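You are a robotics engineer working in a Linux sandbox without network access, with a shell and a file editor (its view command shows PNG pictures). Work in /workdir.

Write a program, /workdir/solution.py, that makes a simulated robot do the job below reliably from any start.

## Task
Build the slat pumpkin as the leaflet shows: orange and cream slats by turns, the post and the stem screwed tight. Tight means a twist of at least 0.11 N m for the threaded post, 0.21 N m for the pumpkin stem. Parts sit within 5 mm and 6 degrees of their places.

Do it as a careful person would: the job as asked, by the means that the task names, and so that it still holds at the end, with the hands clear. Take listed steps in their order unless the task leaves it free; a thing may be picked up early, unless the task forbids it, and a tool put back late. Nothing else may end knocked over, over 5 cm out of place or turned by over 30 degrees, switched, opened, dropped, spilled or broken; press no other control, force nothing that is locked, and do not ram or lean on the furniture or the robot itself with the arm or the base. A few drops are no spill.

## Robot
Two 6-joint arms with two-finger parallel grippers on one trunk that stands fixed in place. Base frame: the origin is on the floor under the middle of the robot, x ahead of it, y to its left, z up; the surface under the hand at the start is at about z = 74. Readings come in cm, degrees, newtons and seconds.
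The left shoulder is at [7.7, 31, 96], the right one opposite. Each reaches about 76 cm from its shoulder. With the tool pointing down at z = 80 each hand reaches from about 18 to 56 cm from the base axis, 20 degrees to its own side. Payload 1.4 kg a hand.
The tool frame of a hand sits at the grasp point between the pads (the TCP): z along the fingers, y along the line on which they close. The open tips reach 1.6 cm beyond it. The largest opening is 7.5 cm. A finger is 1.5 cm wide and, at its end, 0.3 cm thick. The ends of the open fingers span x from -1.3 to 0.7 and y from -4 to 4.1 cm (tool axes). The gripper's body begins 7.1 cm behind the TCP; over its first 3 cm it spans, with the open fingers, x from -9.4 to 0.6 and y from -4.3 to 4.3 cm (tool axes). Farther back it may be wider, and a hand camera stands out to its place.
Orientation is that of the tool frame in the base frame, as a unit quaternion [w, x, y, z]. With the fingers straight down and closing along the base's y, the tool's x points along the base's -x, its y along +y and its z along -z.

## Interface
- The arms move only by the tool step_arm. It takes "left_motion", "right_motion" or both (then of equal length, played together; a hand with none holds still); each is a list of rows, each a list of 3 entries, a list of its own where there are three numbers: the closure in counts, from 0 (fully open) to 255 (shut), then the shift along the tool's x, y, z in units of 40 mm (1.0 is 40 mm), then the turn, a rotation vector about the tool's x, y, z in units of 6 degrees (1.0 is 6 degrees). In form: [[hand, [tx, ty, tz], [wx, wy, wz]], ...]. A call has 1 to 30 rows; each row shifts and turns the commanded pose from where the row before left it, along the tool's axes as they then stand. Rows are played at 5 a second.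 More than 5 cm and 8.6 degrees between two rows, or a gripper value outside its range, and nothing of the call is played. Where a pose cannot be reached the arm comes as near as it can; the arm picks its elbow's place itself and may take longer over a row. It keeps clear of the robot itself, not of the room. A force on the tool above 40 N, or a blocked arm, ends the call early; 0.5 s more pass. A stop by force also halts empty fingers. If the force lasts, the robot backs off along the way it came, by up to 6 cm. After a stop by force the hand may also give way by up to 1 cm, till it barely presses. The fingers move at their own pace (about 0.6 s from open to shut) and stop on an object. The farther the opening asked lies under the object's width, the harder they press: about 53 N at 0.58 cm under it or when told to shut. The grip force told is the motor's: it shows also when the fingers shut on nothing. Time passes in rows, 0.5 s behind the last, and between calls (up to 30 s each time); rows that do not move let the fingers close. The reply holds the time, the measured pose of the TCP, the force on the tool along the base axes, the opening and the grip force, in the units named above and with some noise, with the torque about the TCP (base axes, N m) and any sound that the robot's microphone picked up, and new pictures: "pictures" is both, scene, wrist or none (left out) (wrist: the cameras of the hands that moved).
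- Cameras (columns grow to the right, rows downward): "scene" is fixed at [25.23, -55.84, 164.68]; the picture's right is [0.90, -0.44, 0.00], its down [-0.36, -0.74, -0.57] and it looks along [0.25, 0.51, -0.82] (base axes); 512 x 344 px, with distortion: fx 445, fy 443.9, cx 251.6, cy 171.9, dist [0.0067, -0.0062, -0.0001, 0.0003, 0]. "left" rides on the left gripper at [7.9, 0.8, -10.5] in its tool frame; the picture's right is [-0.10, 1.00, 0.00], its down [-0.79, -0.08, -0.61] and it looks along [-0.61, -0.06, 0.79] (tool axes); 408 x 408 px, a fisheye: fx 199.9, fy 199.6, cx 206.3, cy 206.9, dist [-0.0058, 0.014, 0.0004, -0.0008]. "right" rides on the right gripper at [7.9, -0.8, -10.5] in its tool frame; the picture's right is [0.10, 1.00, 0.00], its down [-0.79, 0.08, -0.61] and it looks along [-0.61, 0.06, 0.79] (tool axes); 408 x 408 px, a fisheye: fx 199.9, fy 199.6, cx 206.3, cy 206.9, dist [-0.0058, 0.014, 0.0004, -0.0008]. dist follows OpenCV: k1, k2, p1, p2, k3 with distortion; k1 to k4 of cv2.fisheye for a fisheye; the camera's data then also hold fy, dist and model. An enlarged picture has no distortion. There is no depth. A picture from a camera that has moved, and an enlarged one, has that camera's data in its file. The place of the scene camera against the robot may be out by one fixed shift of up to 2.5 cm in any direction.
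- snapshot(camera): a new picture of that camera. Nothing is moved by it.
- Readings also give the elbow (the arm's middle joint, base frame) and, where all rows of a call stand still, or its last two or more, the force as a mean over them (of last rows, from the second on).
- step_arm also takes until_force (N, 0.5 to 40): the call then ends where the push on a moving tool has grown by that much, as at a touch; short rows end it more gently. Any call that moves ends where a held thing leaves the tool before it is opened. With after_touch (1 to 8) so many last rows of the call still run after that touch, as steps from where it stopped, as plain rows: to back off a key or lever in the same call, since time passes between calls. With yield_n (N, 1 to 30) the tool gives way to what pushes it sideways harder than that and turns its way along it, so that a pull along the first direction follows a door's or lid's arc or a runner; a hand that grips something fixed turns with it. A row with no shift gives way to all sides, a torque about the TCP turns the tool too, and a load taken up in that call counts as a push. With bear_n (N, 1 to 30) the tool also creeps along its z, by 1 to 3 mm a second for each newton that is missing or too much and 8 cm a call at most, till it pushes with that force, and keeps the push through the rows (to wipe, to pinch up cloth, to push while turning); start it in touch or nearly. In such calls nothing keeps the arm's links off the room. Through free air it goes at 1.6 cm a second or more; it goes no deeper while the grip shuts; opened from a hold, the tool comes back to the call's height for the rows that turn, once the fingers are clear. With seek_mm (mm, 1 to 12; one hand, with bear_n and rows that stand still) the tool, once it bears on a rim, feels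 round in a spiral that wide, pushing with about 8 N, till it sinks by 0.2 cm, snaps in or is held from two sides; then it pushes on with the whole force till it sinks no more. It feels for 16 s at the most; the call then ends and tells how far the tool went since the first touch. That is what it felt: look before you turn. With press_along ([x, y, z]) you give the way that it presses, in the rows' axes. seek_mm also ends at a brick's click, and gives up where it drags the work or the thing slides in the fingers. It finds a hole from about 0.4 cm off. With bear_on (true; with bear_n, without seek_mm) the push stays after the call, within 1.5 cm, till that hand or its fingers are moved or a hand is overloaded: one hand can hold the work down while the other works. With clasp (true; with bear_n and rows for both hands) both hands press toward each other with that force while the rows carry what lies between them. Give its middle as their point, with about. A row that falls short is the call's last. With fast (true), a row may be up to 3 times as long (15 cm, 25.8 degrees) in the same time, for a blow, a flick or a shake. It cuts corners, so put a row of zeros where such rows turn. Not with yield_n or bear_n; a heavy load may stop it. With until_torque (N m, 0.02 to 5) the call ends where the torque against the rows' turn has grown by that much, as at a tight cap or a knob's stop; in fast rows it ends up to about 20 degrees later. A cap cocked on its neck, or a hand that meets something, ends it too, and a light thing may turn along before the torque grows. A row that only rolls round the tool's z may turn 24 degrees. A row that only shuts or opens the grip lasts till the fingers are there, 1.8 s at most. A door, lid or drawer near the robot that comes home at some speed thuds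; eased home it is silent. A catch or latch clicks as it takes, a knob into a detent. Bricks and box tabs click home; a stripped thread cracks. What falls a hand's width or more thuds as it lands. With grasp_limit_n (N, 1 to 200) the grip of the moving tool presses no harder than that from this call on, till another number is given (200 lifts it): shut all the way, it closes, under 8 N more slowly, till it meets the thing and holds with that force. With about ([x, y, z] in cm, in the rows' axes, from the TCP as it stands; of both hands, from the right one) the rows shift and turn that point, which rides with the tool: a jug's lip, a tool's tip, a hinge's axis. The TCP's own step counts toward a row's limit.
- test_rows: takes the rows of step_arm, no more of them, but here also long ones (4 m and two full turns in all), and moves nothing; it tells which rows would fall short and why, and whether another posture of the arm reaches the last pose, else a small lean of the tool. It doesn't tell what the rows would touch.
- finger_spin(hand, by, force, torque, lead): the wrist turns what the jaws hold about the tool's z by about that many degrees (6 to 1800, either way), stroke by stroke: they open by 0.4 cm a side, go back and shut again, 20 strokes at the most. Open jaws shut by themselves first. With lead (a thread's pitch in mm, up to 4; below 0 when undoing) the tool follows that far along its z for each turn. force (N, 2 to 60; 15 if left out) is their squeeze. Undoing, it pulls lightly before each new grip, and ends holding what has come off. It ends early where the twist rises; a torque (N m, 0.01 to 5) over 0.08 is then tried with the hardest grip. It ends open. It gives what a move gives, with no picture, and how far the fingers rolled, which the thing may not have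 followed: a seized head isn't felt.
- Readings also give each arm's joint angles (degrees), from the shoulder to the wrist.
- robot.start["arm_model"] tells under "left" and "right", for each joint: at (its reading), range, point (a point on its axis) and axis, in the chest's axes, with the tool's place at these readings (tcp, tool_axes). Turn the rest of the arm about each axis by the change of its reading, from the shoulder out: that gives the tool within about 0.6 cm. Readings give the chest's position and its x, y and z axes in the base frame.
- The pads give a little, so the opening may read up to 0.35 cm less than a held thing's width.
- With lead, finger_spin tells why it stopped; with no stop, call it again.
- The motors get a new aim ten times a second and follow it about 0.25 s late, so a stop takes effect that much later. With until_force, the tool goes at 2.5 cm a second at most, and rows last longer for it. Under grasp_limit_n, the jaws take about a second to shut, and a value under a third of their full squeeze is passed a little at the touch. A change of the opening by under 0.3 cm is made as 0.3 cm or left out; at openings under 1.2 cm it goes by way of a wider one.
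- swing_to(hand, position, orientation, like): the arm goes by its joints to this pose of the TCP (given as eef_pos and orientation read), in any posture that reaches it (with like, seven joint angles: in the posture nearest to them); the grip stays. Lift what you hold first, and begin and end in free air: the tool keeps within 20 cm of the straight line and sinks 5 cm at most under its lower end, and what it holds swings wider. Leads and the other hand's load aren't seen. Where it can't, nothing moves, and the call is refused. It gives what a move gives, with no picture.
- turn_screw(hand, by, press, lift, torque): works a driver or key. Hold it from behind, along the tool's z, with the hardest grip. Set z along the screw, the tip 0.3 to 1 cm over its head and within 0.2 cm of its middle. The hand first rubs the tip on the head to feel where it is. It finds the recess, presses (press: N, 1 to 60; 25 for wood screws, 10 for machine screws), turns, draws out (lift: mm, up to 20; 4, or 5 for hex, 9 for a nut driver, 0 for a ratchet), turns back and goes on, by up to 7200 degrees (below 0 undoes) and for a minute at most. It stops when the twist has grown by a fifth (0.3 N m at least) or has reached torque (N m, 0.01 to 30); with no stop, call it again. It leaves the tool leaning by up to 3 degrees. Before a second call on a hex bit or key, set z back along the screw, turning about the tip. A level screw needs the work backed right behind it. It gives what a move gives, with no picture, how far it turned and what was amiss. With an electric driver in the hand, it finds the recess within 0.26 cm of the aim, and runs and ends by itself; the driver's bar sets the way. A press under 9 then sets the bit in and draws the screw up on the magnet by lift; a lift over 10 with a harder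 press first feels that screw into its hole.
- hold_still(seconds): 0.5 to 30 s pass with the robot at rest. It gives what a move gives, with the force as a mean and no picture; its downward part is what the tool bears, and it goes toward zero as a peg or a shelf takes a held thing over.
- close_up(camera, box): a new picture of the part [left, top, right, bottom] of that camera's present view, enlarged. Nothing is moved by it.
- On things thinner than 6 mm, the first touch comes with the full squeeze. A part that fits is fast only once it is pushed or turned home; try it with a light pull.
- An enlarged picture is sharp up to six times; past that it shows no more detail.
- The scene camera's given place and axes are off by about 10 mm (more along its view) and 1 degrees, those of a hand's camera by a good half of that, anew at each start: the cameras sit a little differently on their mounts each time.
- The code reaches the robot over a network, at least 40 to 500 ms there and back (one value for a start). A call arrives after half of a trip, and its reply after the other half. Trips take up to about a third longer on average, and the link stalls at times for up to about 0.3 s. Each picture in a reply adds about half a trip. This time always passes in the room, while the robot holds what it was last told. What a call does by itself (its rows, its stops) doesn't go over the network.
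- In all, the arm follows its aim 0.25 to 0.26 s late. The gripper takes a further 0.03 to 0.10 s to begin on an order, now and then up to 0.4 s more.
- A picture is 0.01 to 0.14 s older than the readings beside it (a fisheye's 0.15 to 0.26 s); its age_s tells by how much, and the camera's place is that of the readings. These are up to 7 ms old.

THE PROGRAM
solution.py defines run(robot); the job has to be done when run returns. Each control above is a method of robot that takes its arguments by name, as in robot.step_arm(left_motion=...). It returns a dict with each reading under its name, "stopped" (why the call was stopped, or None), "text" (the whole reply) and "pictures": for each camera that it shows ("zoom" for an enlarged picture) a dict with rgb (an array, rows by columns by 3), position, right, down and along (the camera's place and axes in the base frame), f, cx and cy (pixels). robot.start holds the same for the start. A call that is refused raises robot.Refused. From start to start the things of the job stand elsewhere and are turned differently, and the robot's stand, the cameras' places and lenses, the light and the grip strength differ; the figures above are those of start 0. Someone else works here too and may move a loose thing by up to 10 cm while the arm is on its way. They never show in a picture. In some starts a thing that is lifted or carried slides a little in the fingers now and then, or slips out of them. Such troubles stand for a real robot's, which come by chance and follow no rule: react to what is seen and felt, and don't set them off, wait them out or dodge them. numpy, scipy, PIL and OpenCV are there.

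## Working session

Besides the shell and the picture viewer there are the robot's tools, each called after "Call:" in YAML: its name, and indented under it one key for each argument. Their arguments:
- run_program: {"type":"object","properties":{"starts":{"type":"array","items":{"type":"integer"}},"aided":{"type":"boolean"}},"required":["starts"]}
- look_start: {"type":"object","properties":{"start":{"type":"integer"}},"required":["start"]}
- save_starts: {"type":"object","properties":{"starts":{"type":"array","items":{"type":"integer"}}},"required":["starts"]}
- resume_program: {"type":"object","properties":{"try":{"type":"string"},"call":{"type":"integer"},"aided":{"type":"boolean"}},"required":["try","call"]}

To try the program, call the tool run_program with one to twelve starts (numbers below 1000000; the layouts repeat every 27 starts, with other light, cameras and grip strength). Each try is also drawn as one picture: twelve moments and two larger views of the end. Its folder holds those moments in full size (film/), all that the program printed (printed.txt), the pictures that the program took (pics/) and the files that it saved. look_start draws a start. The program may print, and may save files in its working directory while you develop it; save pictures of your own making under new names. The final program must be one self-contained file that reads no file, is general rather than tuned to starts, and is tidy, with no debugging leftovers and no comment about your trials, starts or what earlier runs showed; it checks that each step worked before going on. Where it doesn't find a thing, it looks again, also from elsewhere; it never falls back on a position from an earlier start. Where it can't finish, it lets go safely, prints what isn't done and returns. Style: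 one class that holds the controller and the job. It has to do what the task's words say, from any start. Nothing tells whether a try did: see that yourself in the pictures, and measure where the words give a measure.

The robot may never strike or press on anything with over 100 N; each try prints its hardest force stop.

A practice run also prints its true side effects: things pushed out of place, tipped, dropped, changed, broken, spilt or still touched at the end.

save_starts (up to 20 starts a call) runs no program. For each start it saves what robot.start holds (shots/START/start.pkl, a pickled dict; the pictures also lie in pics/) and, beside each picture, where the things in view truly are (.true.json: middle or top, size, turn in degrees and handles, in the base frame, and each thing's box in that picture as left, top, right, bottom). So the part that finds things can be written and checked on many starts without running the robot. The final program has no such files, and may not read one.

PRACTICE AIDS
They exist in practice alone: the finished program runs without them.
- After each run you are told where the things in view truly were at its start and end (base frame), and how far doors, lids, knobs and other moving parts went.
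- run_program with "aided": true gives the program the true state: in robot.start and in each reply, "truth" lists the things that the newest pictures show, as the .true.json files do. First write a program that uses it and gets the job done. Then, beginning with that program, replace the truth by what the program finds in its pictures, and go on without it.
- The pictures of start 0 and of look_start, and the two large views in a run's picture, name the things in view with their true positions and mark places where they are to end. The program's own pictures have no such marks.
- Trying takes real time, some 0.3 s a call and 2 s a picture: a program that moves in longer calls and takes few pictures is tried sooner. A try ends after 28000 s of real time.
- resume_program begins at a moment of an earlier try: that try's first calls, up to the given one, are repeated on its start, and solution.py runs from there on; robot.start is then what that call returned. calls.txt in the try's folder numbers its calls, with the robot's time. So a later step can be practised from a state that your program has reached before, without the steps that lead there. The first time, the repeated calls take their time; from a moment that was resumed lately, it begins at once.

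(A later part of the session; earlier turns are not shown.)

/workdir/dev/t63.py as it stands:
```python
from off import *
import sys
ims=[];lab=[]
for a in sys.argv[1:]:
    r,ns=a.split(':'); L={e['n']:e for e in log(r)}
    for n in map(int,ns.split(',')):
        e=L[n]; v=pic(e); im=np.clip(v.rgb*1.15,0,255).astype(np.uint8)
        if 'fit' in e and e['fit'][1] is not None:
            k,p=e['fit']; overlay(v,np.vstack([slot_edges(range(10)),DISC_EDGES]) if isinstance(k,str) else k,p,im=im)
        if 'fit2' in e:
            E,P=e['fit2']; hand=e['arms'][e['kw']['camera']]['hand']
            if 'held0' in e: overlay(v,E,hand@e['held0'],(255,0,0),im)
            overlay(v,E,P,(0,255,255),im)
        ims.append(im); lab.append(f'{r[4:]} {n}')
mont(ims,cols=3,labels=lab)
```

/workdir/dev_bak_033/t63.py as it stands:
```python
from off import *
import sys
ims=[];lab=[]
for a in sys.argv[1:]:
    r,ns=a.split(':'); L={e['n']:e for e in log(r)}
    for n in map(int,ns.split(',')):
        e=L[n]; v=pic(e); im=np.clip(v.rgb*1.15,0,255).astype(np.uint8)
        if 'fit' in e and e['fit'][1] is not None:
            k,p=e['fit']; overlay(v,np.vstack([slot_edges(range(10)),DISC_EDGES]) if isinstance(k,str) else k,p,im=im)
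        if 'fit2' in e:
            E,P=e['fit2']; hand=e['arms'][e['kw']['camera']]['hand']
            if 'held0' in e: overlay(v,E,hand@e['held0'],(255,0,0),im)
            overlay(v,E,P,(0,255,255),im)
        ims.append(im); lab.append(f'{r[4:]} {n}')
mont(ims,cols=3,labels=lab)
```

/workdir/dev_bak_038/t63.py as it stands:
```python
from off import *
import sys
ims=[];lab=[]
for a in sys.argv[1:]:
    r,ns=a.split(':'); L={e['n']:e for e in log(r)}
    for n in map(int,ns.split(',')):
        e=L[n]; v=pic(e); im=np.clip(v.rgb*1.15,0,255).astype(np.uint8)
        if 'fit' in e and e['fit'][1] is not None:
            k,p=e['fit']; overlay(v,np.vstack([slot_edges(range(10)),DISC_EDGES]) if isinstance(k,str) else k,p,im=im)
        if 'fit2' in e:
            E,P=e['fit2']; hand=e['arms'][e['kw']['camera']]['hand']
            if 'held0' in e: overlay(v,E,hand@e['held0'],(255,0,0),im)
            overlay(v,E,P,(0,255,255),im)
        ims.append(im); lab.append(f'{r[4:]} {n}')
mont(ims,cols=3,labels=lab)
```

View /workdir/m1.png

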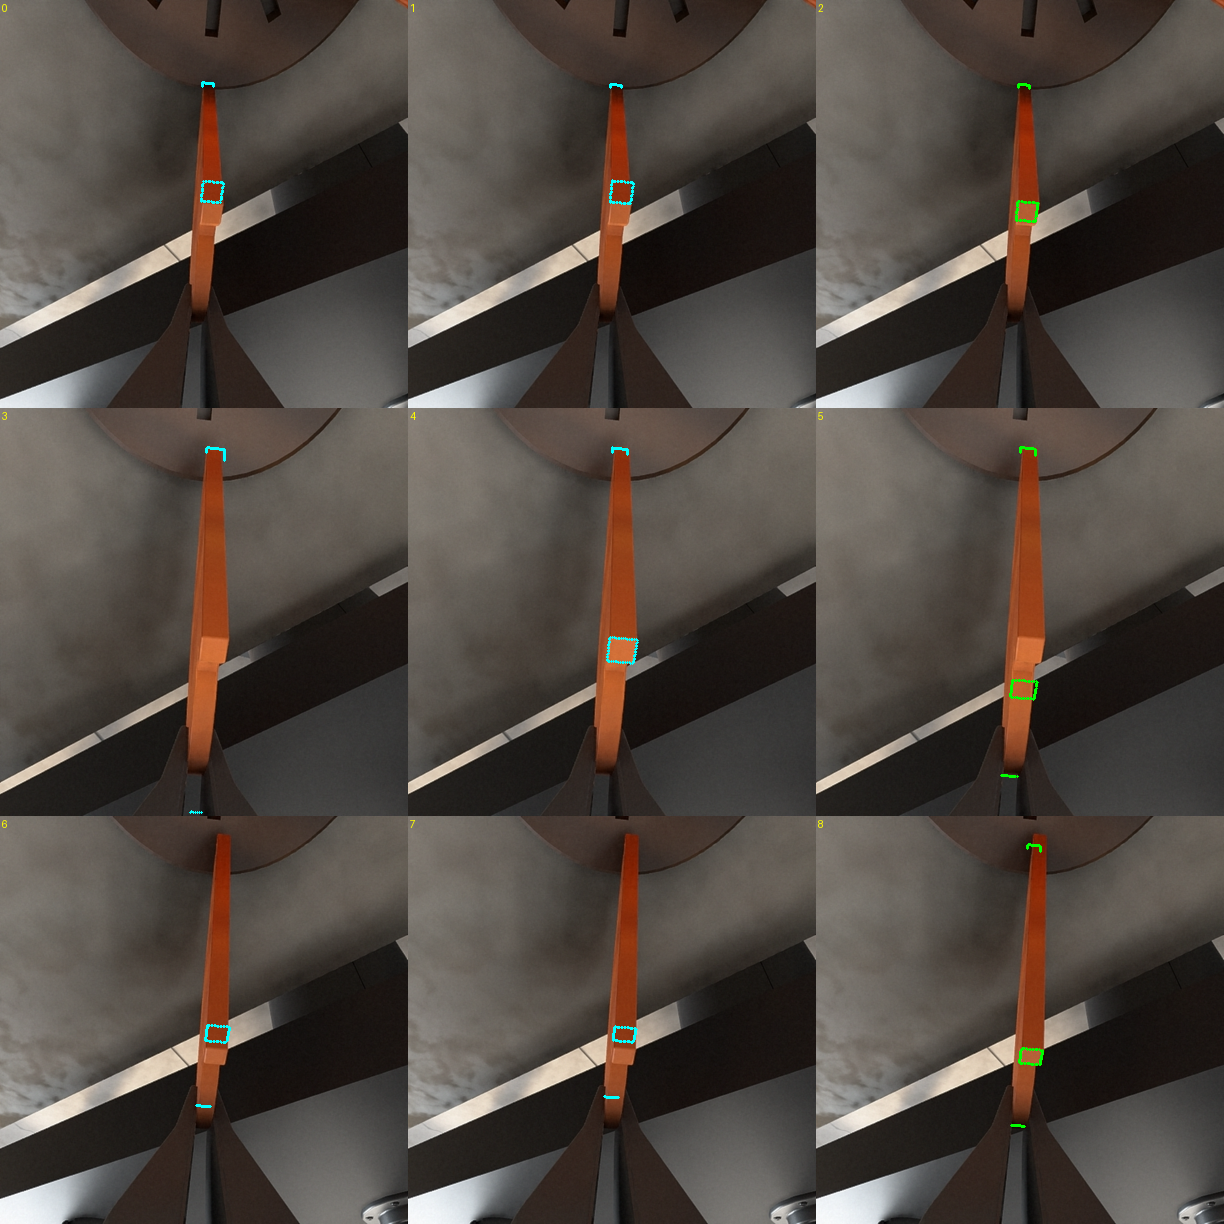

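```bash
cd /workdir/dev; wc -l *.py | tail -5; cat d_parts.py
```

```text
    22 t96.py
    20 t97.py
    60 vis.py
   116 z_dev.py
  9376 total

    # ---- Fetching the loose parts ----

    def sight_part(self, arm, part, pose, doubt):
        """Measures a standing part near this pose, from where the hand is. None if it is not there."""
        corners = carry(pose, part.shown[::5, 0])
        view = self.close_up(arm, np.vstack([corners + doubt * outward(yaw) for yaw in range(0, 360, 90)]), 4)
        return locate(view, part, pose[:3, 3], doubt, 0.5)

    def find(self, part, places, first_side=0):
        """Searches the table round these places from three sides, and confirms what it finds by a nearer look."""
        for swerve, (x, y) in product(np.roll([0, 25, -25], first_side), places):
            arm, middle = self.left if y > 0 else self.right, np.array([x, y, TABLE + part.grip / 2])
            self.travel(arm, self.viewing_pose(arm, middle, self.facing(arm, middle) + swerve, 25, 103))
            view = self.close_up(arm, np.vstack([circle(middle + z * UP, 17) for z in (-3, 6)]), 0)
            pose = locate(view, part, middle, 14, 0.33)
            if pose is not None:
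                pose = self.sight_part(arm, part, pose, 2.0)
            if pose is not None:
                return pose
        raise RuntimeError(f'the {part.name} was not found')

    def hindrance(self, place, yaw):
        """How much the loose stem stands in the way of a low hand that comes to this place along yaw."""
        if self.stem_place is None:
            return 0.0
        ahead, aside = carry(inverse(upright(place, yaw)), self.stem_place)[:2]
        return 8 * max(0.0, 6.5 - np.hypot(ahead - np.clip(ahead, -17, 0), aside))

    def plan_grip(self, part, pose, steepest):
        """The hand, yaw and pitch that suit a standing part best, or None."""
        place, plans = carry(pose, [0, 0, part.grip + 2]), []
        for arm in (self.left, self.right):
            for swerve in range(-80, 81, 5) if part is CAP else [0]:
                yaw = self.facing(arm, place) + swerve
                askew = abs(wrap(yaw - heading(pose[:3, 0]), 180)) if part is CAP else 0
                pitches = range(16, steepest + 1, 2) if askew <= 26 else []
                pitch = self.least_pitch(arm, lambda pitch: tool_pose(place, yaw, pitch), pitches)
                if pitch is not None:
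                    cost = pitch + 0.3 * askew + 0.05 * abs(swerve) + self.hindrance(place, yaw)
                    plans.append((cost, arm, yaw, pitch))
        return min(plans, key=lambda plan: plan[0])[1:] if plans else None

    def approach(self, arm, part, pose, near):
        """Measures a standing part from this near pose of the open hand, or from higher up. None if it is gone."""
        arm.closure = closure_for(7.5)
        self.travel(arm, near)
        seen = self.sight_part(arm, part, pose, 2.0)
        if seen is None:
            self.glide(arm, self.drawn_in(arm, shifted(near, 4.5 * UP - 2.5 * outward(looking(near) + 70))), rest=2)
            seen = self.sight_part(arm, part, pose, 2.0)
        return seen

    def grip_part(self, part, pose, arm, yaw, pitch):
        """Shuts the fingers on a standing part and lifts it. Gives whether they hold it."""
        def grip(up=0.0):
            return tool_pose(carry(pose, [0, 0, part.grip + up]), yaw, pitch)

        pose = self.approach(arm, part, pose, shifted(grip(5.5), -3 * outward(yaw)))
        if pose is None:
            return False
        arm.closure = closure_for(part.opening)
        self.glide(arm, grip(4.8), pace=1.2, rest=0)
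        self.land(arm, grip(2.5), grip(), pace=0.6)
        self.settle(arm, grip())
        if abs(self.set_fingers(arm, 0) - part.width) < 0.45:
            held = inverse(self.hand(arm)) @ upright(pose[:3, 3], heading(pose[:3, 0]) if part is CAP else yaw)
            self.lift(arm, 3.5, pace=0.7)
            if self.holds(arm):
                arm.load, arm.held = part.edges, shifted(held, [0, -carry(held, [0, 0, part.grip])[1], 0])
                return True
        self.set_fingers(arm, part.opening)
        self.lift(arm, 5)
        return False

    def plan_pull(self, pose):
        """The best way to draw a far cap nearer: the hand, its yaw and pitch, and where and how it pulls.

        The shut fingers hook over the far rim, clear of the leaves. Where that is too far, they turn
        the near leaf toward the arm or, if it points there, pinch it.
        """
        top, plans = carry(pose, [0, 0, CAP_HEIGHT + 1.5]), []
        for arm in (self.left, self.right):
            facing = self.facing(arm, top)
            leaves = wrap(heading(pose[:3, 0]) - facing, 180)
            rim, leaf = facing - np.copysign(max(0, 52 - abs(leaves)), leaves), -4.7 * outward(facing + leaves)
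            across = facing + leaves - np.copysign(90, leaves)
            hooking = (0, 46, facing, (CAP_RADIUS + 1.1) * outward(rim), rim, False)
            pinching = (20, 56, facing + 0.6 * leaves, leaf, facing, True)
            turning = (35, 56, facing, leaf + 2.6 * outward(across), (facing + across) / 2, False)
            for cost, steepest, yaw, catch, way, pinch in (hooking, pinching if abs(leaves) < 36 else turning):
                pitch = self.least_pitch(arm, lambda pitch: pointing(top + catch, yaw, pitch),
                                         range(20, steepest + 1, 2))
                if pitch is not None:
                    cost += pitch + self.hindrance(top + catch, yaw) + self.hindrance(top, way)
                    plans.append((cost, arm, yaw, pitch, catch, way, pinch))
        if not plans:
            raise RuntimeError('the cap is out of reach')
        return min(plans, key=lambda plan: plan[0])[1:]

    def pull_cap(self, pose, arm, yaw, pitch, catch, way, pinch):
        """Lowers the fingers' ends at catch from the cap's middle and draws them back against the heading way."""
        def hook(up, drawn=0.0):
            return pointing(carry(pose, [0, 0, CAP_HEIGHT + up]) + catch - drawn * outward(way), yaw, pitch)

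        pose = self.approach(arm, CAP, pose, hook(5, 2 if pinch else 6))
        if pose is None:
            return
        arm.closure = closure_for(6.0 if pinch else 0.6)
        self.land(arm, hook(1.5), hook(-1.1))
        self.settle(arm, hook(-1.1))
        if pinch:
            self.set_fingers(arm, 0)
        self.glide(arm, hook(-1.4, 6.5), start=hook(-1.1), pace=0.5)
        if pinch:
            self.release(arm, 6.0)
        self.glide(arm, hook(4, 5.5), pace=1.0, rest=0)
        arm.closure = closure_for(7.5)

    def fetch(self, part, places):
        """Finds a part and lifts it. Gives the hand that holds it."""
        for attempt in range(12):
            pose = self.find(part, places, attempt // 3)
            places = [pose[:2, 3], *places]
            plan = self.plan_grip(part, pose, 40 if part is CAP else 58)
            if plan is None and part is CAP:
                self.pull_cap(pose, *self.plan_pull(pose))
            elif plan is None:
                raise RuntimeError(f'the {part.name} is out of reach')
            elif self.grip_part(part, pose, *plan):
                return plan[0]
        raise RuntimeError(f'the {part.name} could not be picked up')

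    # ---- Steps 2, 5 and 6: the parts that go on a stud ----

    def sight_mating(self, arm, part):
        """Measures the held part and the free stud in one picture.

        Gives the place of the part's foot when it just touches the stud.
        """
        if not self.holds(arm):
            raise RuntimeError(f'the {part.name} slipped out')
        view = self.close_up(arm, np.vstack([self.work_points(), carry(self.carried(arm), part.edges[:, 0])]), 6)
        arm.held = track_held([view], self.hand(arm), part, arm.held)
        cover(view, carry(self.carried(arm), part.edges[:, 0]))
        return carry(self.sight_work(view, 1.6), [0, 0, part.stud - part.mouth])

    def set_on_stud(self, arm, part, yaw):
        """Pecks at the free stud with the held part till it is seen to have sunk onto it."""
        tip = carry(self.disc, [0, 0, part.stud])
        self.travel(arm, self.holding(arm, tip + 3.5 * UP, yaw))
        tip = self.sight_mating(arm, part) + part.mouth * UP
        self.glide(arm, self.holding(arm, tip + 1.2 * UP, yaw), rest=2)
        self.reckon_aim(arm, 0.5)
        seat, bias = self.sight_mating(arm, part), np.zeros(3)
        for ahead, aside in 3 * PECKS:
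            aimed = seat + ahead * outward(yaw) + aside * outward(yaw + 90)
            self.peck(arm, self.holding(arm, aimed + bias, yaw), 1.3, 0.8)
            bias += 0.6 * (aimed - self.carried(arm)[:3, 3]) * [1, 1, 0]
            seat = self.sight_mating(arm, part)
            foot = self.carried(arm)[:3, 3]
            miss, ray = foot - seat, foot - self.camera(arm)[:3, 3]
            if miss[2] < -0.37 and length(miss[:2]) < 0.45:
                return
            if abs(miss[2]) < 0.3:
                seat += 0.7 * ray * miss[2] / ray[2]    # the two touch: a gap between them is an error in depth
            if miss[2] < -0.2:
                self.lift(arm, 0.6 - miss[2], pace=0.5)
        raise RuntimeError(f'the {part.name} did not go onto its stud')

    def start_thread(self, arm, part):
        """Sets the held part on its stud and turns it on far enough to stand by itself."""
        facing = self.facing(arm, self.disc[:3, 3])
        self.set_on_stud(arm, part, facing + 55)
        foot = self.carried(arm)[:3, 3] - 0.5 * UP
        self.glide(arm, *[self.holding(arm, foot, facing + yaw) for yaw in range(50, -66, -5)])
        self.top = part
        self.release(arm, part.opening)
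        self.lift(arm, 5.5)

    def twist(self, arm, height, press):
        """Takes the part on the disc's axis at this height and gives it half a turn, pressing it down.

        The disc is kept at the work spot meanwhile. Gives the twists felt on the way, in N m.
        """
        place = carry(self.disc, [0, 0, height])
        start = self.facing(arm, place) + 90
        self.glide(arm, tool_pose(place, start - 90, 0), tool_pose(place, start - 12, 0), rest=0)
        self.land(arm, tool_pose(place, start - 8, 0), tool_pose(place, start, 0))
        self.set_fingers(arm, 0)
        if not self.holds(arm):
            raise RuntimeError('the fingers found nothing to turn')
        held = inverse(self.hand(arm)) @ upright(place, start)
        pull = (WORK_SPOT - place) * [1, 1, 0]
        pull /= max(1.0, length(pull))
        poses = [upright(place - press * UP + pull * share, start - 180 * share) @ inverse(held)
                 for share in np.linspace(0, 1, 4)]
        self.glide(arm, poses[0])
        twists = []
        for here, there in zip(poses, poses[1:]):
            self.glide(arm, there, start=here)
            twists.append(self.reading[arm.name + '_moment'][2])
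        self.disc = upright([*carry(self.hand(arm) @ held, [0, 0, 0])[:2], DISC_TOP], heading(self.disc[:3, 0]))
        return twists

    def screw_tight(self, arm, part, height, wanted):
        """Turns the part on, stroke by stroke, till it takes the disc along with this twist."""
        def over(up):
            return tool_pose(carry(self.disc, [0, 0, height + up]), self.facing(arm, self.disc[:3, 3]) - 30, 0)

        def sight():
            self.sight_work(self.close_up(arm, self.work_points(), 2), 1.2, 90 if part is STEM else 18)

        opening, press = part.width + 2.0, 0.6
        arm.closure = closure_for(opening)
        if length(gap(self.hand(arm), over(0))[:2]) > 5:
            self.travel(arm, over(5.5))
        self.glide(arm, over(5.5), rest=2)
        sight()
        self.glide(arm, over(3), over(0), pace=0.8, rest=0)
        for _ in range(18):
            twists = self.twist(arm, height, press)
            self.release(arm, opening)
            sight()
            if min(twists[-2:]) > wanted:
                self.lift(arm, 5)
                return
            if twists[-1] > 0.13:
                press = min(press + 1.0, 3.6)
        raise RuntimeError(f'the {part.name} did not get tight')

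    def bring(self, part, places, action):
        """Fetches a part and sets it on by this action, anew if it slips out. Gives the hand that did it."""
        for _ in range(3):
            arm = self.fetch(part, places)
            if part is POST:
                self.lift(arm, CLEAR - 1 - self.carried(arm)[2, 3], pace=0.9)
            try:
                self.persist(action, arm, part)
                return arm
            except RuntimeError:
                if self.holds(arm):
                    raise
                self.release(arm, 7.5)
        raise RuntimeError(f'the {part.name} keeps slipping out')

    def fit_post(self):
        """Step 2: lifts the post over the slats and screws it onto the disc's stud."""
        self.survey_racks()
        y = min(slat.pose[1, 3] for slat in self.racked if slat.arm is self.left)
        arm = self.bring(POST, [(62, y + 3), (62, y - 10), (66, y + 14)], self.start_thread)
        self.persist(self.screw_tight, arm, POST, 12.6, 0.2)

    def set_cap(self, arm, part):
        """Lowers the held cap over the stud and the slats' horns, with its leaves in line with two slats."""
        def in_line(yaw):
            return yaw + wrap(heading(self.disc[:3, 0]) + looking(inverse(arm.held)) - yaw, 36)

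        yaw = in_line(self.facing(arm, self.disc[:3, 3]))
        self.set_on_stud(arm, part, yaw)
        seated = self.holding(arm, [*self.carried(arm)[:2, 3], DISC_TOP + CAP_SEAT[2, 3] - 1.0], in_line(yaw))
        self.glide(arm, seated, pace=0.3)
        self.disc, self.top = upright(self.disc[:3, 3], heading((seated @ arm.held)[:3, 0])), part
        self.release(arm, 6.8)
        self.lift(arm, 4.5)

    def check_cap(self, arm):
        top = carry(self.disc, [0, 0, CAP_TOP])
        self.travel(arm, self.viewing_pose(arm, top, self.facing(arm, top), 20, 99))
        if self.sight_work(self.close_up(arm, self.work_points(), 4), 1.4)[2, 3] > DISC_TOP + 0.45:
            raise RuntimeError('the cap does not sit')

    def fit_cap(self):
        """Step 5: sets the leaf cap on."""
        self.arrange_work()
        self.stem_place = self.find(STEM, STEM_PLACES)[:3, 3]
        arm = self.bring(CAP, CAP_PLACES, self.set_cap)
        self.persist(self.check_cap, arm)

    def fit_stem(self):
        """Step 6: screws the stem onto the post."""
        places, self.stem_place = [self.stem_place[:2], *STEM_PLACES], None
        arm = self.bring(STEM, places, self.start_thread)
        self.persist(self.screw_tight, arm, STEM, CAP_TOP + 3.7, 0.33)
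```

```bash
cd /workdir/dev; python3 t63.py 047_start454701:681,692,694 2>&1 | tail -5
```

```text
(no output)
```

View /workdir/m1.png

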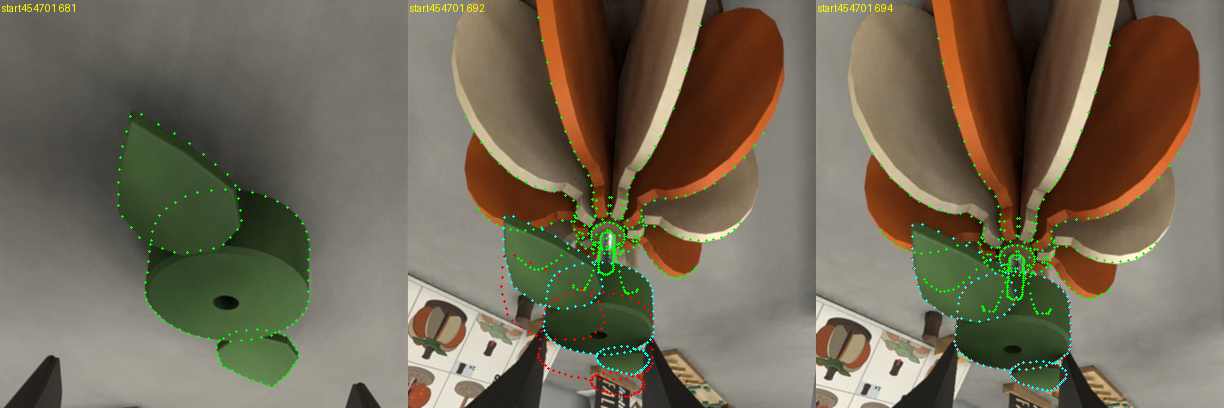

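```bash
cd /workdir/dev; cat b_core.py
```

```text
class PumpkinBuilder:
    """The controller of both arms, and the job."""

    def __init__(self, robot):
        self.robot = robot
        self.reading = robot.start
        self.left, self.right = self.make_arm('left', 1), self.make_arm('right', -1)
        self.disc = None        # the disc's pose, at the middle of its top
        self.disc_stays = []    # x, y and yaw of each place where the disc has been seen at rest
        self.sightings = []
        self.busy = None        # the arm that is not parked
        self.top = None         # the last part that has been set on the disc's axis
        self.racked = []        # the slats as they were found in the racks
        self.filled = set()     # the slots that have a slat
        self.next_slot = None   # the slot that is being filled, and the heading that it should have
        self.stem_place = None  # where the stem stands while the cap is fetched

    # ---- The arms ----

    def make_arm(self, name, side):
        start = self.robot.start
        model, chest = start['arm_model'][name], np.array(start['chest position'], float)
        axes = np.array(model['axis'], float)[JOINTS]
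        rest_pose = frame(chest + model['tcp'], Rotation.from_matrix(np.array(model['tool_axes']).T).as_matrix())
        lens = make_view(start['pictures'][name])
        mount = frame(np.array(CAMERA_PLACE) * [1, side, 1], rest_pose[:3, :3].T @ lens.pose[:3, :3])
        arm = SimpleNamespace(
            name=name, side=side, rest=np.array(model['at'], float)[JOINTS], rest_pose=rest_pose,
            axes=axes / np.linalg.norm(axes, axis=1, keepdims=True), points=chest + np.array(model['point'])[JOINTS],
            limits=np.array(model['range'], float)[JOINTS].T, lens=lens, drawn_mount=mount, mount=mount,
            offsets=np.zeros(6), foot=np.zeros(3), errors=np.zeros(15), finger_sights=[], way=np.zeros(6), closure=0,
            load=None, held=None)   # the edges of what the hand holds, and its pose in the tool's frame
        arm.motors = arm.rest.copy()
        arm.aim = arm.rest.copy()
        arm.ahead = angles_for(arm, tool_pose([37, 30 * side, 88], 0, 0), [0, 25, 85, 55, 90, 0])
        return arm

    def call(self, control, **arguments):
        reply = getattr(self.robot, control)(**arguments)
        if 'left_eef_pos' in reply:
            self.reading = reply
            for arm in (self.left, self.right):
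                arm.motors = self.read_motors(arm)
        return reply

    def read_motors(self, arm):
        """The motor angles, refined by the finer reading of the tool's pose."""
        angles = np.array(self.reading[arm.name + '_joint angles'], float)[JOINTS]
        w, x, y, z = self.reading[arm.name + '_orientation']
        read = frame(self.reading[arm.name + '_eef_pos'], Rotation.from_quat([x, y, z, w]).as_matrix())
        pose, jacobian = tool_at(arm, angles, True)
        weights = np.array([1, 1, 1, 0.2, 0.2, 0.2]) / 0.015
        system = np.vstack([jacobian * weights[:, None], np.eye(6) / 0.04])
        return angles + np.linalg.lstsq(system, np.r_[gap(pose, read) * weights, np.zeros(6)], rcond=None)[0]

    def width(self, arm):
        return self.reading[arm.name + '_width']

    def bent(self, arm):
        """The links' angles but for the joints' constant offsets."""
        return arm.motors + droop(arm, arm.motors) - SLACK * arm.way

    def hand(self, arm):
        """Where the tool truly is."""
        return shifted(tool_at(arm, self.bent(arm) + arm.offsets), arm.foot)

    def motors_for(self, arm, pose, margin=1.5):
        """The motor angles that truly bring the tool to this pose, or None."""
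        swing = heading(pose[:3, 3] - arm.points[0])
        roll = wrap(heading(pose[:3, :3] @ [-1, 0, 1]) - swing)
        links = angles_for(arm, shifted(pose, -arm.foot), [-arm.side * swing, 25, 85, 55, 90, arm.side * roll])
        if links is None:
            return None
        motors = links - droop(arm, links) - arm.offsets
        room = min((np.minimum(motors, links) - arm.limits[0]).min(), (arm.limits[1] - np.maximum(motors, links)).min(),
                   WRIST_FOLD - links[3] - abs(links[4] - 90), motors[2] / 12)
        return motors if room > margin else None

    def within_reach(self, arm, pose, pivot=None, margin=2.0):
        """The pose itself or, leaning away from the shoulder about the pivot, the nearest one in reach."""
        pivot = pose[:3, 3] if pivot is None else pivot
        axis = np.cross(outward(heading(pose[:3, 3] - arm.points[0])), UP)
        for lean in range(0, 61, 2):
            leaning = turned(pose, axis * lean, pivot)
            if self.motors_for(arm, leaning, margin) is not None:
                return leaning
        raise RuntimeError(f'the {arm.name} arm does not reach {np.round(pose[:3, 3], 1)}')

    def drawn_in(self, arm, pose):
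        """The pose itself or the nearest one in reach on the way to the shoulder."""
        for distance in range(25):
            nearer = shifted(pose, -distance * outward(self.facing(arm, pose[:3, 3])))
            if self.motors_for(arm, nearer, 3.2) is not None:
                return nearer
        return self.within_reach(arm, pose)

    def least_pitch(self, arm, pose_at, pitches):
        """The first of these pitches for which the arm reaches with ease; for a steep one, barely."""
        for pitch in pitches:
            if self.motors_for(arm, pose_at(pitch), 3.5 if pitch < 42 else 2.2) is not None:
                return pitch
        return None

    def play(self, arm, aims, rest=0, **options):
        """Sends the arm's aim through these motor angles, a row for each."""
        poses = [tool_at(arm, aim) for aim in [arm.aim] + list(aims)]
        rows = []
        for here, there in zip(poses, poses[1:]):
            step = inverse(here) @ there
            rows.append([arm.closure, (step[:3, 3] / 4).tolist(), (turn_vector(step) / 6).tolist()])
        rows += [[arm.closure, [0, 0, 0], [0, 0, 0]]] * rest
        for first in range(0, len(rows), 30):
            before = arm.motors
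            reply = self.call('step_arm', **{arm.name + '_motion': rows[first:first + 30]}, **options)
            if cut_short(reply):
                self.call('hold_still', seconds=1.5)
                moved = np.abs(arm.motors - before) > 0.15
                arm.way = np.where(moved, np.sign(arm.motors - before), arm.way)
                arm.aim = arm.motors.copy()
                return reply
        if len(aims):
            arm.aim = np.array(aims[-1])
        return reply

    def follow(self, arm, goals, pace=2.5, rest=1, lead=0.0, **options):
        """Takes the motors through these angles, aiming ahead of each by its friction and by lead."""
        aims, here, last_aim = [], arm.motors, arm.aim
        for goal in goals:
            change = gap(tool_at(arm, here), tool_at(arm, goal))
            count = int(np.ceil(max(length(change[:3]) / pace, length(change[3:]) / 6.0,
                                    np.abs(goal - here).max() / 7.0, 1e-3)))
            moving = np.abs(goal - here) > 0.04
            arm.way = np.where(moving, np.sign(goal - here), arm.way)
            for k in range(1, count + 1):
                aim = here + (goal - here) * k / count + arm.way * FRICTION + lead
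                change = gap(tool_at(arm, last_aim), tool_at(arm, aim))
                parts = int(np.ceil(max(length(change[:3]) / 4.5, length(change[3:]) / 8.0, 1e-3)))
                aims += [last_aim + (aim - last_aim) * n / parts for n in range(1, parts + 1)]
                last_aim = aim
            here = goal
        return self.play(arm, aims, rest, **options)

    def need_motors(self, arm, pose):
        motors = self.motors_for(arm, pose)
        if motors is None:
            raise RuntimeError(f'the {arm.name} arm does not reach {np.round(pose[:3, 3], 1)}')
        return motors

    def swing(self, arm, *poses, **options):
        """Goes through these poses by the joints."""
        return self.follow(arm, [self.need_motors(arm, pose) for pose in poses], **options)

    def glide(self, arm, *poses, pace=1.5, start=None, **options):
        """Goes through these poses on straight lines, leaning where the arm's reach asks for it."""
        here, path = self.hand(arm) if start is None else start, []
        for pose in poses:
            change = gap(here, pose)
            count = int(np.ceil(max(length(change[:3]) / pace, length(change[3:]) / 5.5, 1e-3)))
            for k in range(1, count + 1):
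                part = change * k / count
                path.append(self.within_reach(arm, frame(here[:3, 3] + part[:3], turn(part[3:]) @ here[:3, :3])))
            here = pose
        return self.swing(arm, *path, pace=1.2 * pace, **options)

    def land(self, arm, high, low, pace=0.3):
        """Goes by way of one pose to another, making up for what the tool was off at the first."""
        self.glide(arm, high, pace=1.0)
        self.reckon_aim(arm, 1.0)
        self.glide(arm, low, pace=pace)

    def settle(self, arm, pose):
        """Where friction has left the tool too high over this pose, lowers it further."""
        for _ in range(2):
            if self.hand(arm)[2, 3] > pose[2, 3] + 0.25:
                self.reckon_aim(arm, 1.0)
                self.glide(arm, pose, pace=0.3)

    @staticmethod
    def reckon_aim(arm, share):
        """After a move through free air, corrects the aim on record by how far the motors trail it."""
        arm.aim = arm.aim + share * (arm.motors + arm.way * FRICTION - arm.aim)

    def peck(self, arm, pose, rise, sink):
        """Lifts the tool over this pose and lowers it straight down past it."""
        top = shifted(pose, rise * UP)
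        self.glide(arm, top, pace=0.7, rest=0)
        self.glide(arm, shifted(pose, -sink * UP), start=top, pace=0.3)

    def lift(self, arm, height, pace=1.2):
        self.glide(arm, shifted(self.hand(arm), height * UP), pace=pace, rest=0)

    def travel(self, arm, pose):
        """Goes to this pose over all that stands on the table; the other hand gets out of the way first."""
        if self.busy not in (None, arm):
            self.park(self.busy)
        self.busy = arm
        here, pose = self.hand(arm), self.drawn_in(arm, pose)
        high = HIGH if arm.load is None else max(HIGH, CLEAR + self.hang(arm, here))
        start, end = (self.drawn_in(arm, shifted(low, max(0, high - low[2, 3]) * UP)) for low in (here, pose))
        if here[2, 3] < high - 1.5:
            self.glide(arm, start, pace=2.5, rest=0)
        if pose[2, 3] < high - 1.5:
            self.swing(arm, end, pace=3.5, rest=0)
            self.glide(arm, pose, start=end, pace=2.5, rest=2)
        else:
            self.swing(arm, pose, pace=3.5, rest=2)
        self.reckon_aim(arm, 0.5)

    @staticmethod
    def hang(arm, tool):
        """How far the hand's load hangs below the TCP in this pose."""
        return tool[2, 3] - carry(tool @ arm.held, arm.load[:, 0])[:, 2].min()

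    def park(self, arm):
        self.travel(arm, self.park_pose(arm))
        self.busy = None

    def push_lead(self, arm, point, force):
        """How far the aim has to lead the motors for this point of the tool to push with this force."""
        pose, jacobian = tool_at(arm, arm.motors, True)
        motion = np.degrees(jacobian[:3]).T + np.cross(jacobian[3:].T, pose[:3, :3] @ point)
        return motion @ force / 100 / STIFFNESS

    def ease(self, arm, aim, rows=3, **options):
        """Brings the aim evenly to these motor angles."""
        return self.play(arm, [arm.aim + (aim - arm.aim) * (k + 1) / rows for k in range(rows)], rest=1, **options)

    def set_fingers(self, arm, width):
        """Opens to this width, or shuts (0). Gives the width reached."""
        arm.closure = closure_for(width)
        self.play(arm, [], rest=1)
        self.play(arm, [], rest=2)
        return self.width(arm)

    def holds(self, arm):
        return self.width(arm) > 0.25

    def release(self, arm, opening):
        """Stops pushing, then opens the fingers."""
        self.ease(arm, arm.motors, 2)
        self.set_fingers(arm, opening)
        arm.load = arm.held = None

    def carried(self, arm):
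        """The pose of what the hand holds."""
        return self.hand(arm) @ arm.held

    @staticmethod
    def holding(arm, place, yaw):
        """The tool's pose, looking along yaw, in which the held part stands upright at this place."""
        tool = inverse(arm.held)
        return upright(place, yaw - looking(tool)) @ tool

    # ---- The cameras and their calibration ----

    def camera(self, arm):
        return self.hand(arm) @ arm.mount

    def close_up(self, arm, points, border=10):
        """An enlarged picture, from this hand, of the part that shows these points."""
        arm.lens.pose = self.camera(arm)
        pixels = project(arm.lens, points)
        size = np.array(arm.lens.rgb.shape[1::-1])
        low = np.clip(pixels.min(0) - border, 0, size - 40)
        high = np.clip(pixels.max(0) + border, low + 40, size)
        reply = self.call('close_up', camera=arm.name, box=[int(v) for v in (*low, *high)])
        view = make_view(reply['pictures']['zoom'], self.camera(arm))
        hand, half = self.hand(arm), self.width(arm) / 2
        for side in (1, -1):
            cover(view, carry(hand, [[x, side * (half + y), z] for x, y, z in FINGER_HULL]))
        cover(view, carry(hand, [[x, y, -6.5] for x in (-9, 1) for y in (-5, 5)]))
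        return view

    def sight_fingers(self, arm):
        """Notes where the open fingers' ends show in the hand's camera."""
        view = make_view(self.call('close_up', camera=arm.name, box=[136, 160, 276, 300])['pictures']['zoom'])
        ends = finger_ends(view)
        if ends is None:
            return False
        flat = (ends - view.centre) / view.focal
        sight = self.width(arm), flat
        if np.abs(self.finger_misses(arm.drawn_mount, *sight)).max() > 1.8:
            return False
        arm.finger_sights.append(sight)
        return True

    @staticmethod
    def finger_misses(mount, width, flat):
        x, beyond, z = FINGER_END
        local = carry(inverse(mount), [[x, side * (width / 2 + beyond), z] for side in (-1, 1)])
        return ((local[:, :2] / local[:, 2:] - flat) * local[:, 2:]).ravel()

    def sight_disc(self, arm, doubt=2.5):
        """Measures the disc's pose by its slots, as this hand's camera sees it. None if it is not there."""
        middle = self.disc[:3, 3]
        view = self.close_up(arm, circle(middle, 5.5 + doubt), 4)
        score, pose = find_slots(view, middle, doubt + 1.0)
        if score < 0.2:
            return None
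        pose, share, doubts = fit_outline(view, slot_edges(range(10)), pose, [3, 3, 3, 8, 8, 8],
                                          (0.45, 0.3, 0.2, 0.12, 0.12), dark=True)
        if share < 0.45:
            return None
        if length(pose[:2, 3] - middle[:2]) > 2.8:
            self.disc_moved(upright([*pose[:2, 3], DISC_TOP], heading(pose[:3, 0])))
        self.sightings.append(SimpleNamespace(
            arm=arm, angles=self.bent(arm), seen=inverse(view.pose) @ pose, stay=len(self.disc_stays) - 1,
            noise=np.hypot(0.4 * doubts, [0.05, 0.05, 0.08, 0.13, 0.13, 0.08])))
        return pose

    def disc_moved(self, pose):
        """Begins a new stay of the disc, at about this pose."""
        self.disc = pose
        self.disc_stays.append(np.r_[pose[:2, 3], heading(pose[:3, 0])])

    @staticmethod
    def apply_errors(arm, errors):
        """The tool's reading is nearly true straight ahead; the arm's foot makes up for the offsets there."""
        arm.errors, arm.offsets, arm.mount = errors, errors[:6], nudged(arm.drawn_mount, errors[6:12])
        arm.foot = errors[12:] + tool_at(arm, arm.ahead)[:3, 3] - tool_at(arm, arm.ahead + arm.offsets)[:3, 3]

    @staticmethod
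    def sighted_pose(sighting):
        arm = sighting.arm
        return shifted(tool_at(arm, sighting.angles + arm.offsets), arm.foot) @ arm.mount @ sighting.seen

    def calibrate(self):
        """Fits joint offsets, camera mounts and the disc's places to all that has been sighted."""
        arms = (self.left, self.right)
        usual = np.tile([0.6, 0.8, 1.0, 3.0, 1.5, 2.5, 0.5, 0.5, 0.9, 0.7, 0.7, 0.7, 0.3, 0.3, 0.2], 2)
        stays = np.array(self.disc_stays).reshape(-1, 3)
        for index, sighting in {s.stay: s for s in self.sightings}.items():
            stays[index, 2] += wrap(heading(self.sighted_pose(sighting)[:3, 0]) - stays[index, 2], 36)

        def misses(values):
            parts = [values[:30] / usual, (values[30:] - stays.ravel()) / 30]
            for arm, errors in zip(arms, values[:30].reshape(2, 15)):
                self.apply_errors(arm, errors)
                parts += [self.finger_misses(arm.mount, *sight) / 0.015 for sight in arm.finger_sights]
            for sighting in self.sightings:
                x, y, yaw = values[30 + 3 * sighting.stay:][:3]
                seen = self.sighted_pose(sighting)
                parts.append(np.r_[seen[:3, 3] - [x, y, DISC_TOP], np.degrees(seen[:2, 2]),
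                                   wrap(heading(seen[:3, 0]) - yaw, 36)] / sighting.noise)
            return np.concatenate(parts)

        values = np.r_[self.left.errors, self.right.errors, stays.ravel()]
        weights = np.ones(len(misses(values)))
        for _ in range(3):
            values = least_squares(lambda v: misses(v) * weights, values, method='lm', max_nfev=4 * len(values)).x
            weights = (1 + (misses(values) / 3) ** 2) ** -0.5
        self.disc_stays = list(values[30:].reshape(-1, 3))
        if self.disc_stays:
            x, y, yaw = self.disc_stays[-1]
            self.disc = upright([x, y, DISC_TOP], yaw)
        return misses(values)

    # ---- Places for the hands ----

    def park_pose(self, arm):
        return tool_pose([26, 38 * arm.side, 99], 0, 15)

    def viewing_pose(self, arm, place, yaw, pitch, height, dip=22.0):
        """A pose at this height from which the camera sees the place clear of the fingers."""
        pose = tool_pose([0, 0, height], yaw, pitch)
        eye = carry(pose, CAMERA_PLACE)
        slope = np.tan(np.radians(pitch + 37.6 - dip))
        spot = eye + (eye[2] - place[2]) * slope * outward(yaw)
        return shifted(pose, (place - spot) * [1, 1, 0])

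    def facing(self, arm, place):
        return heading(place - arm.points[0])
```

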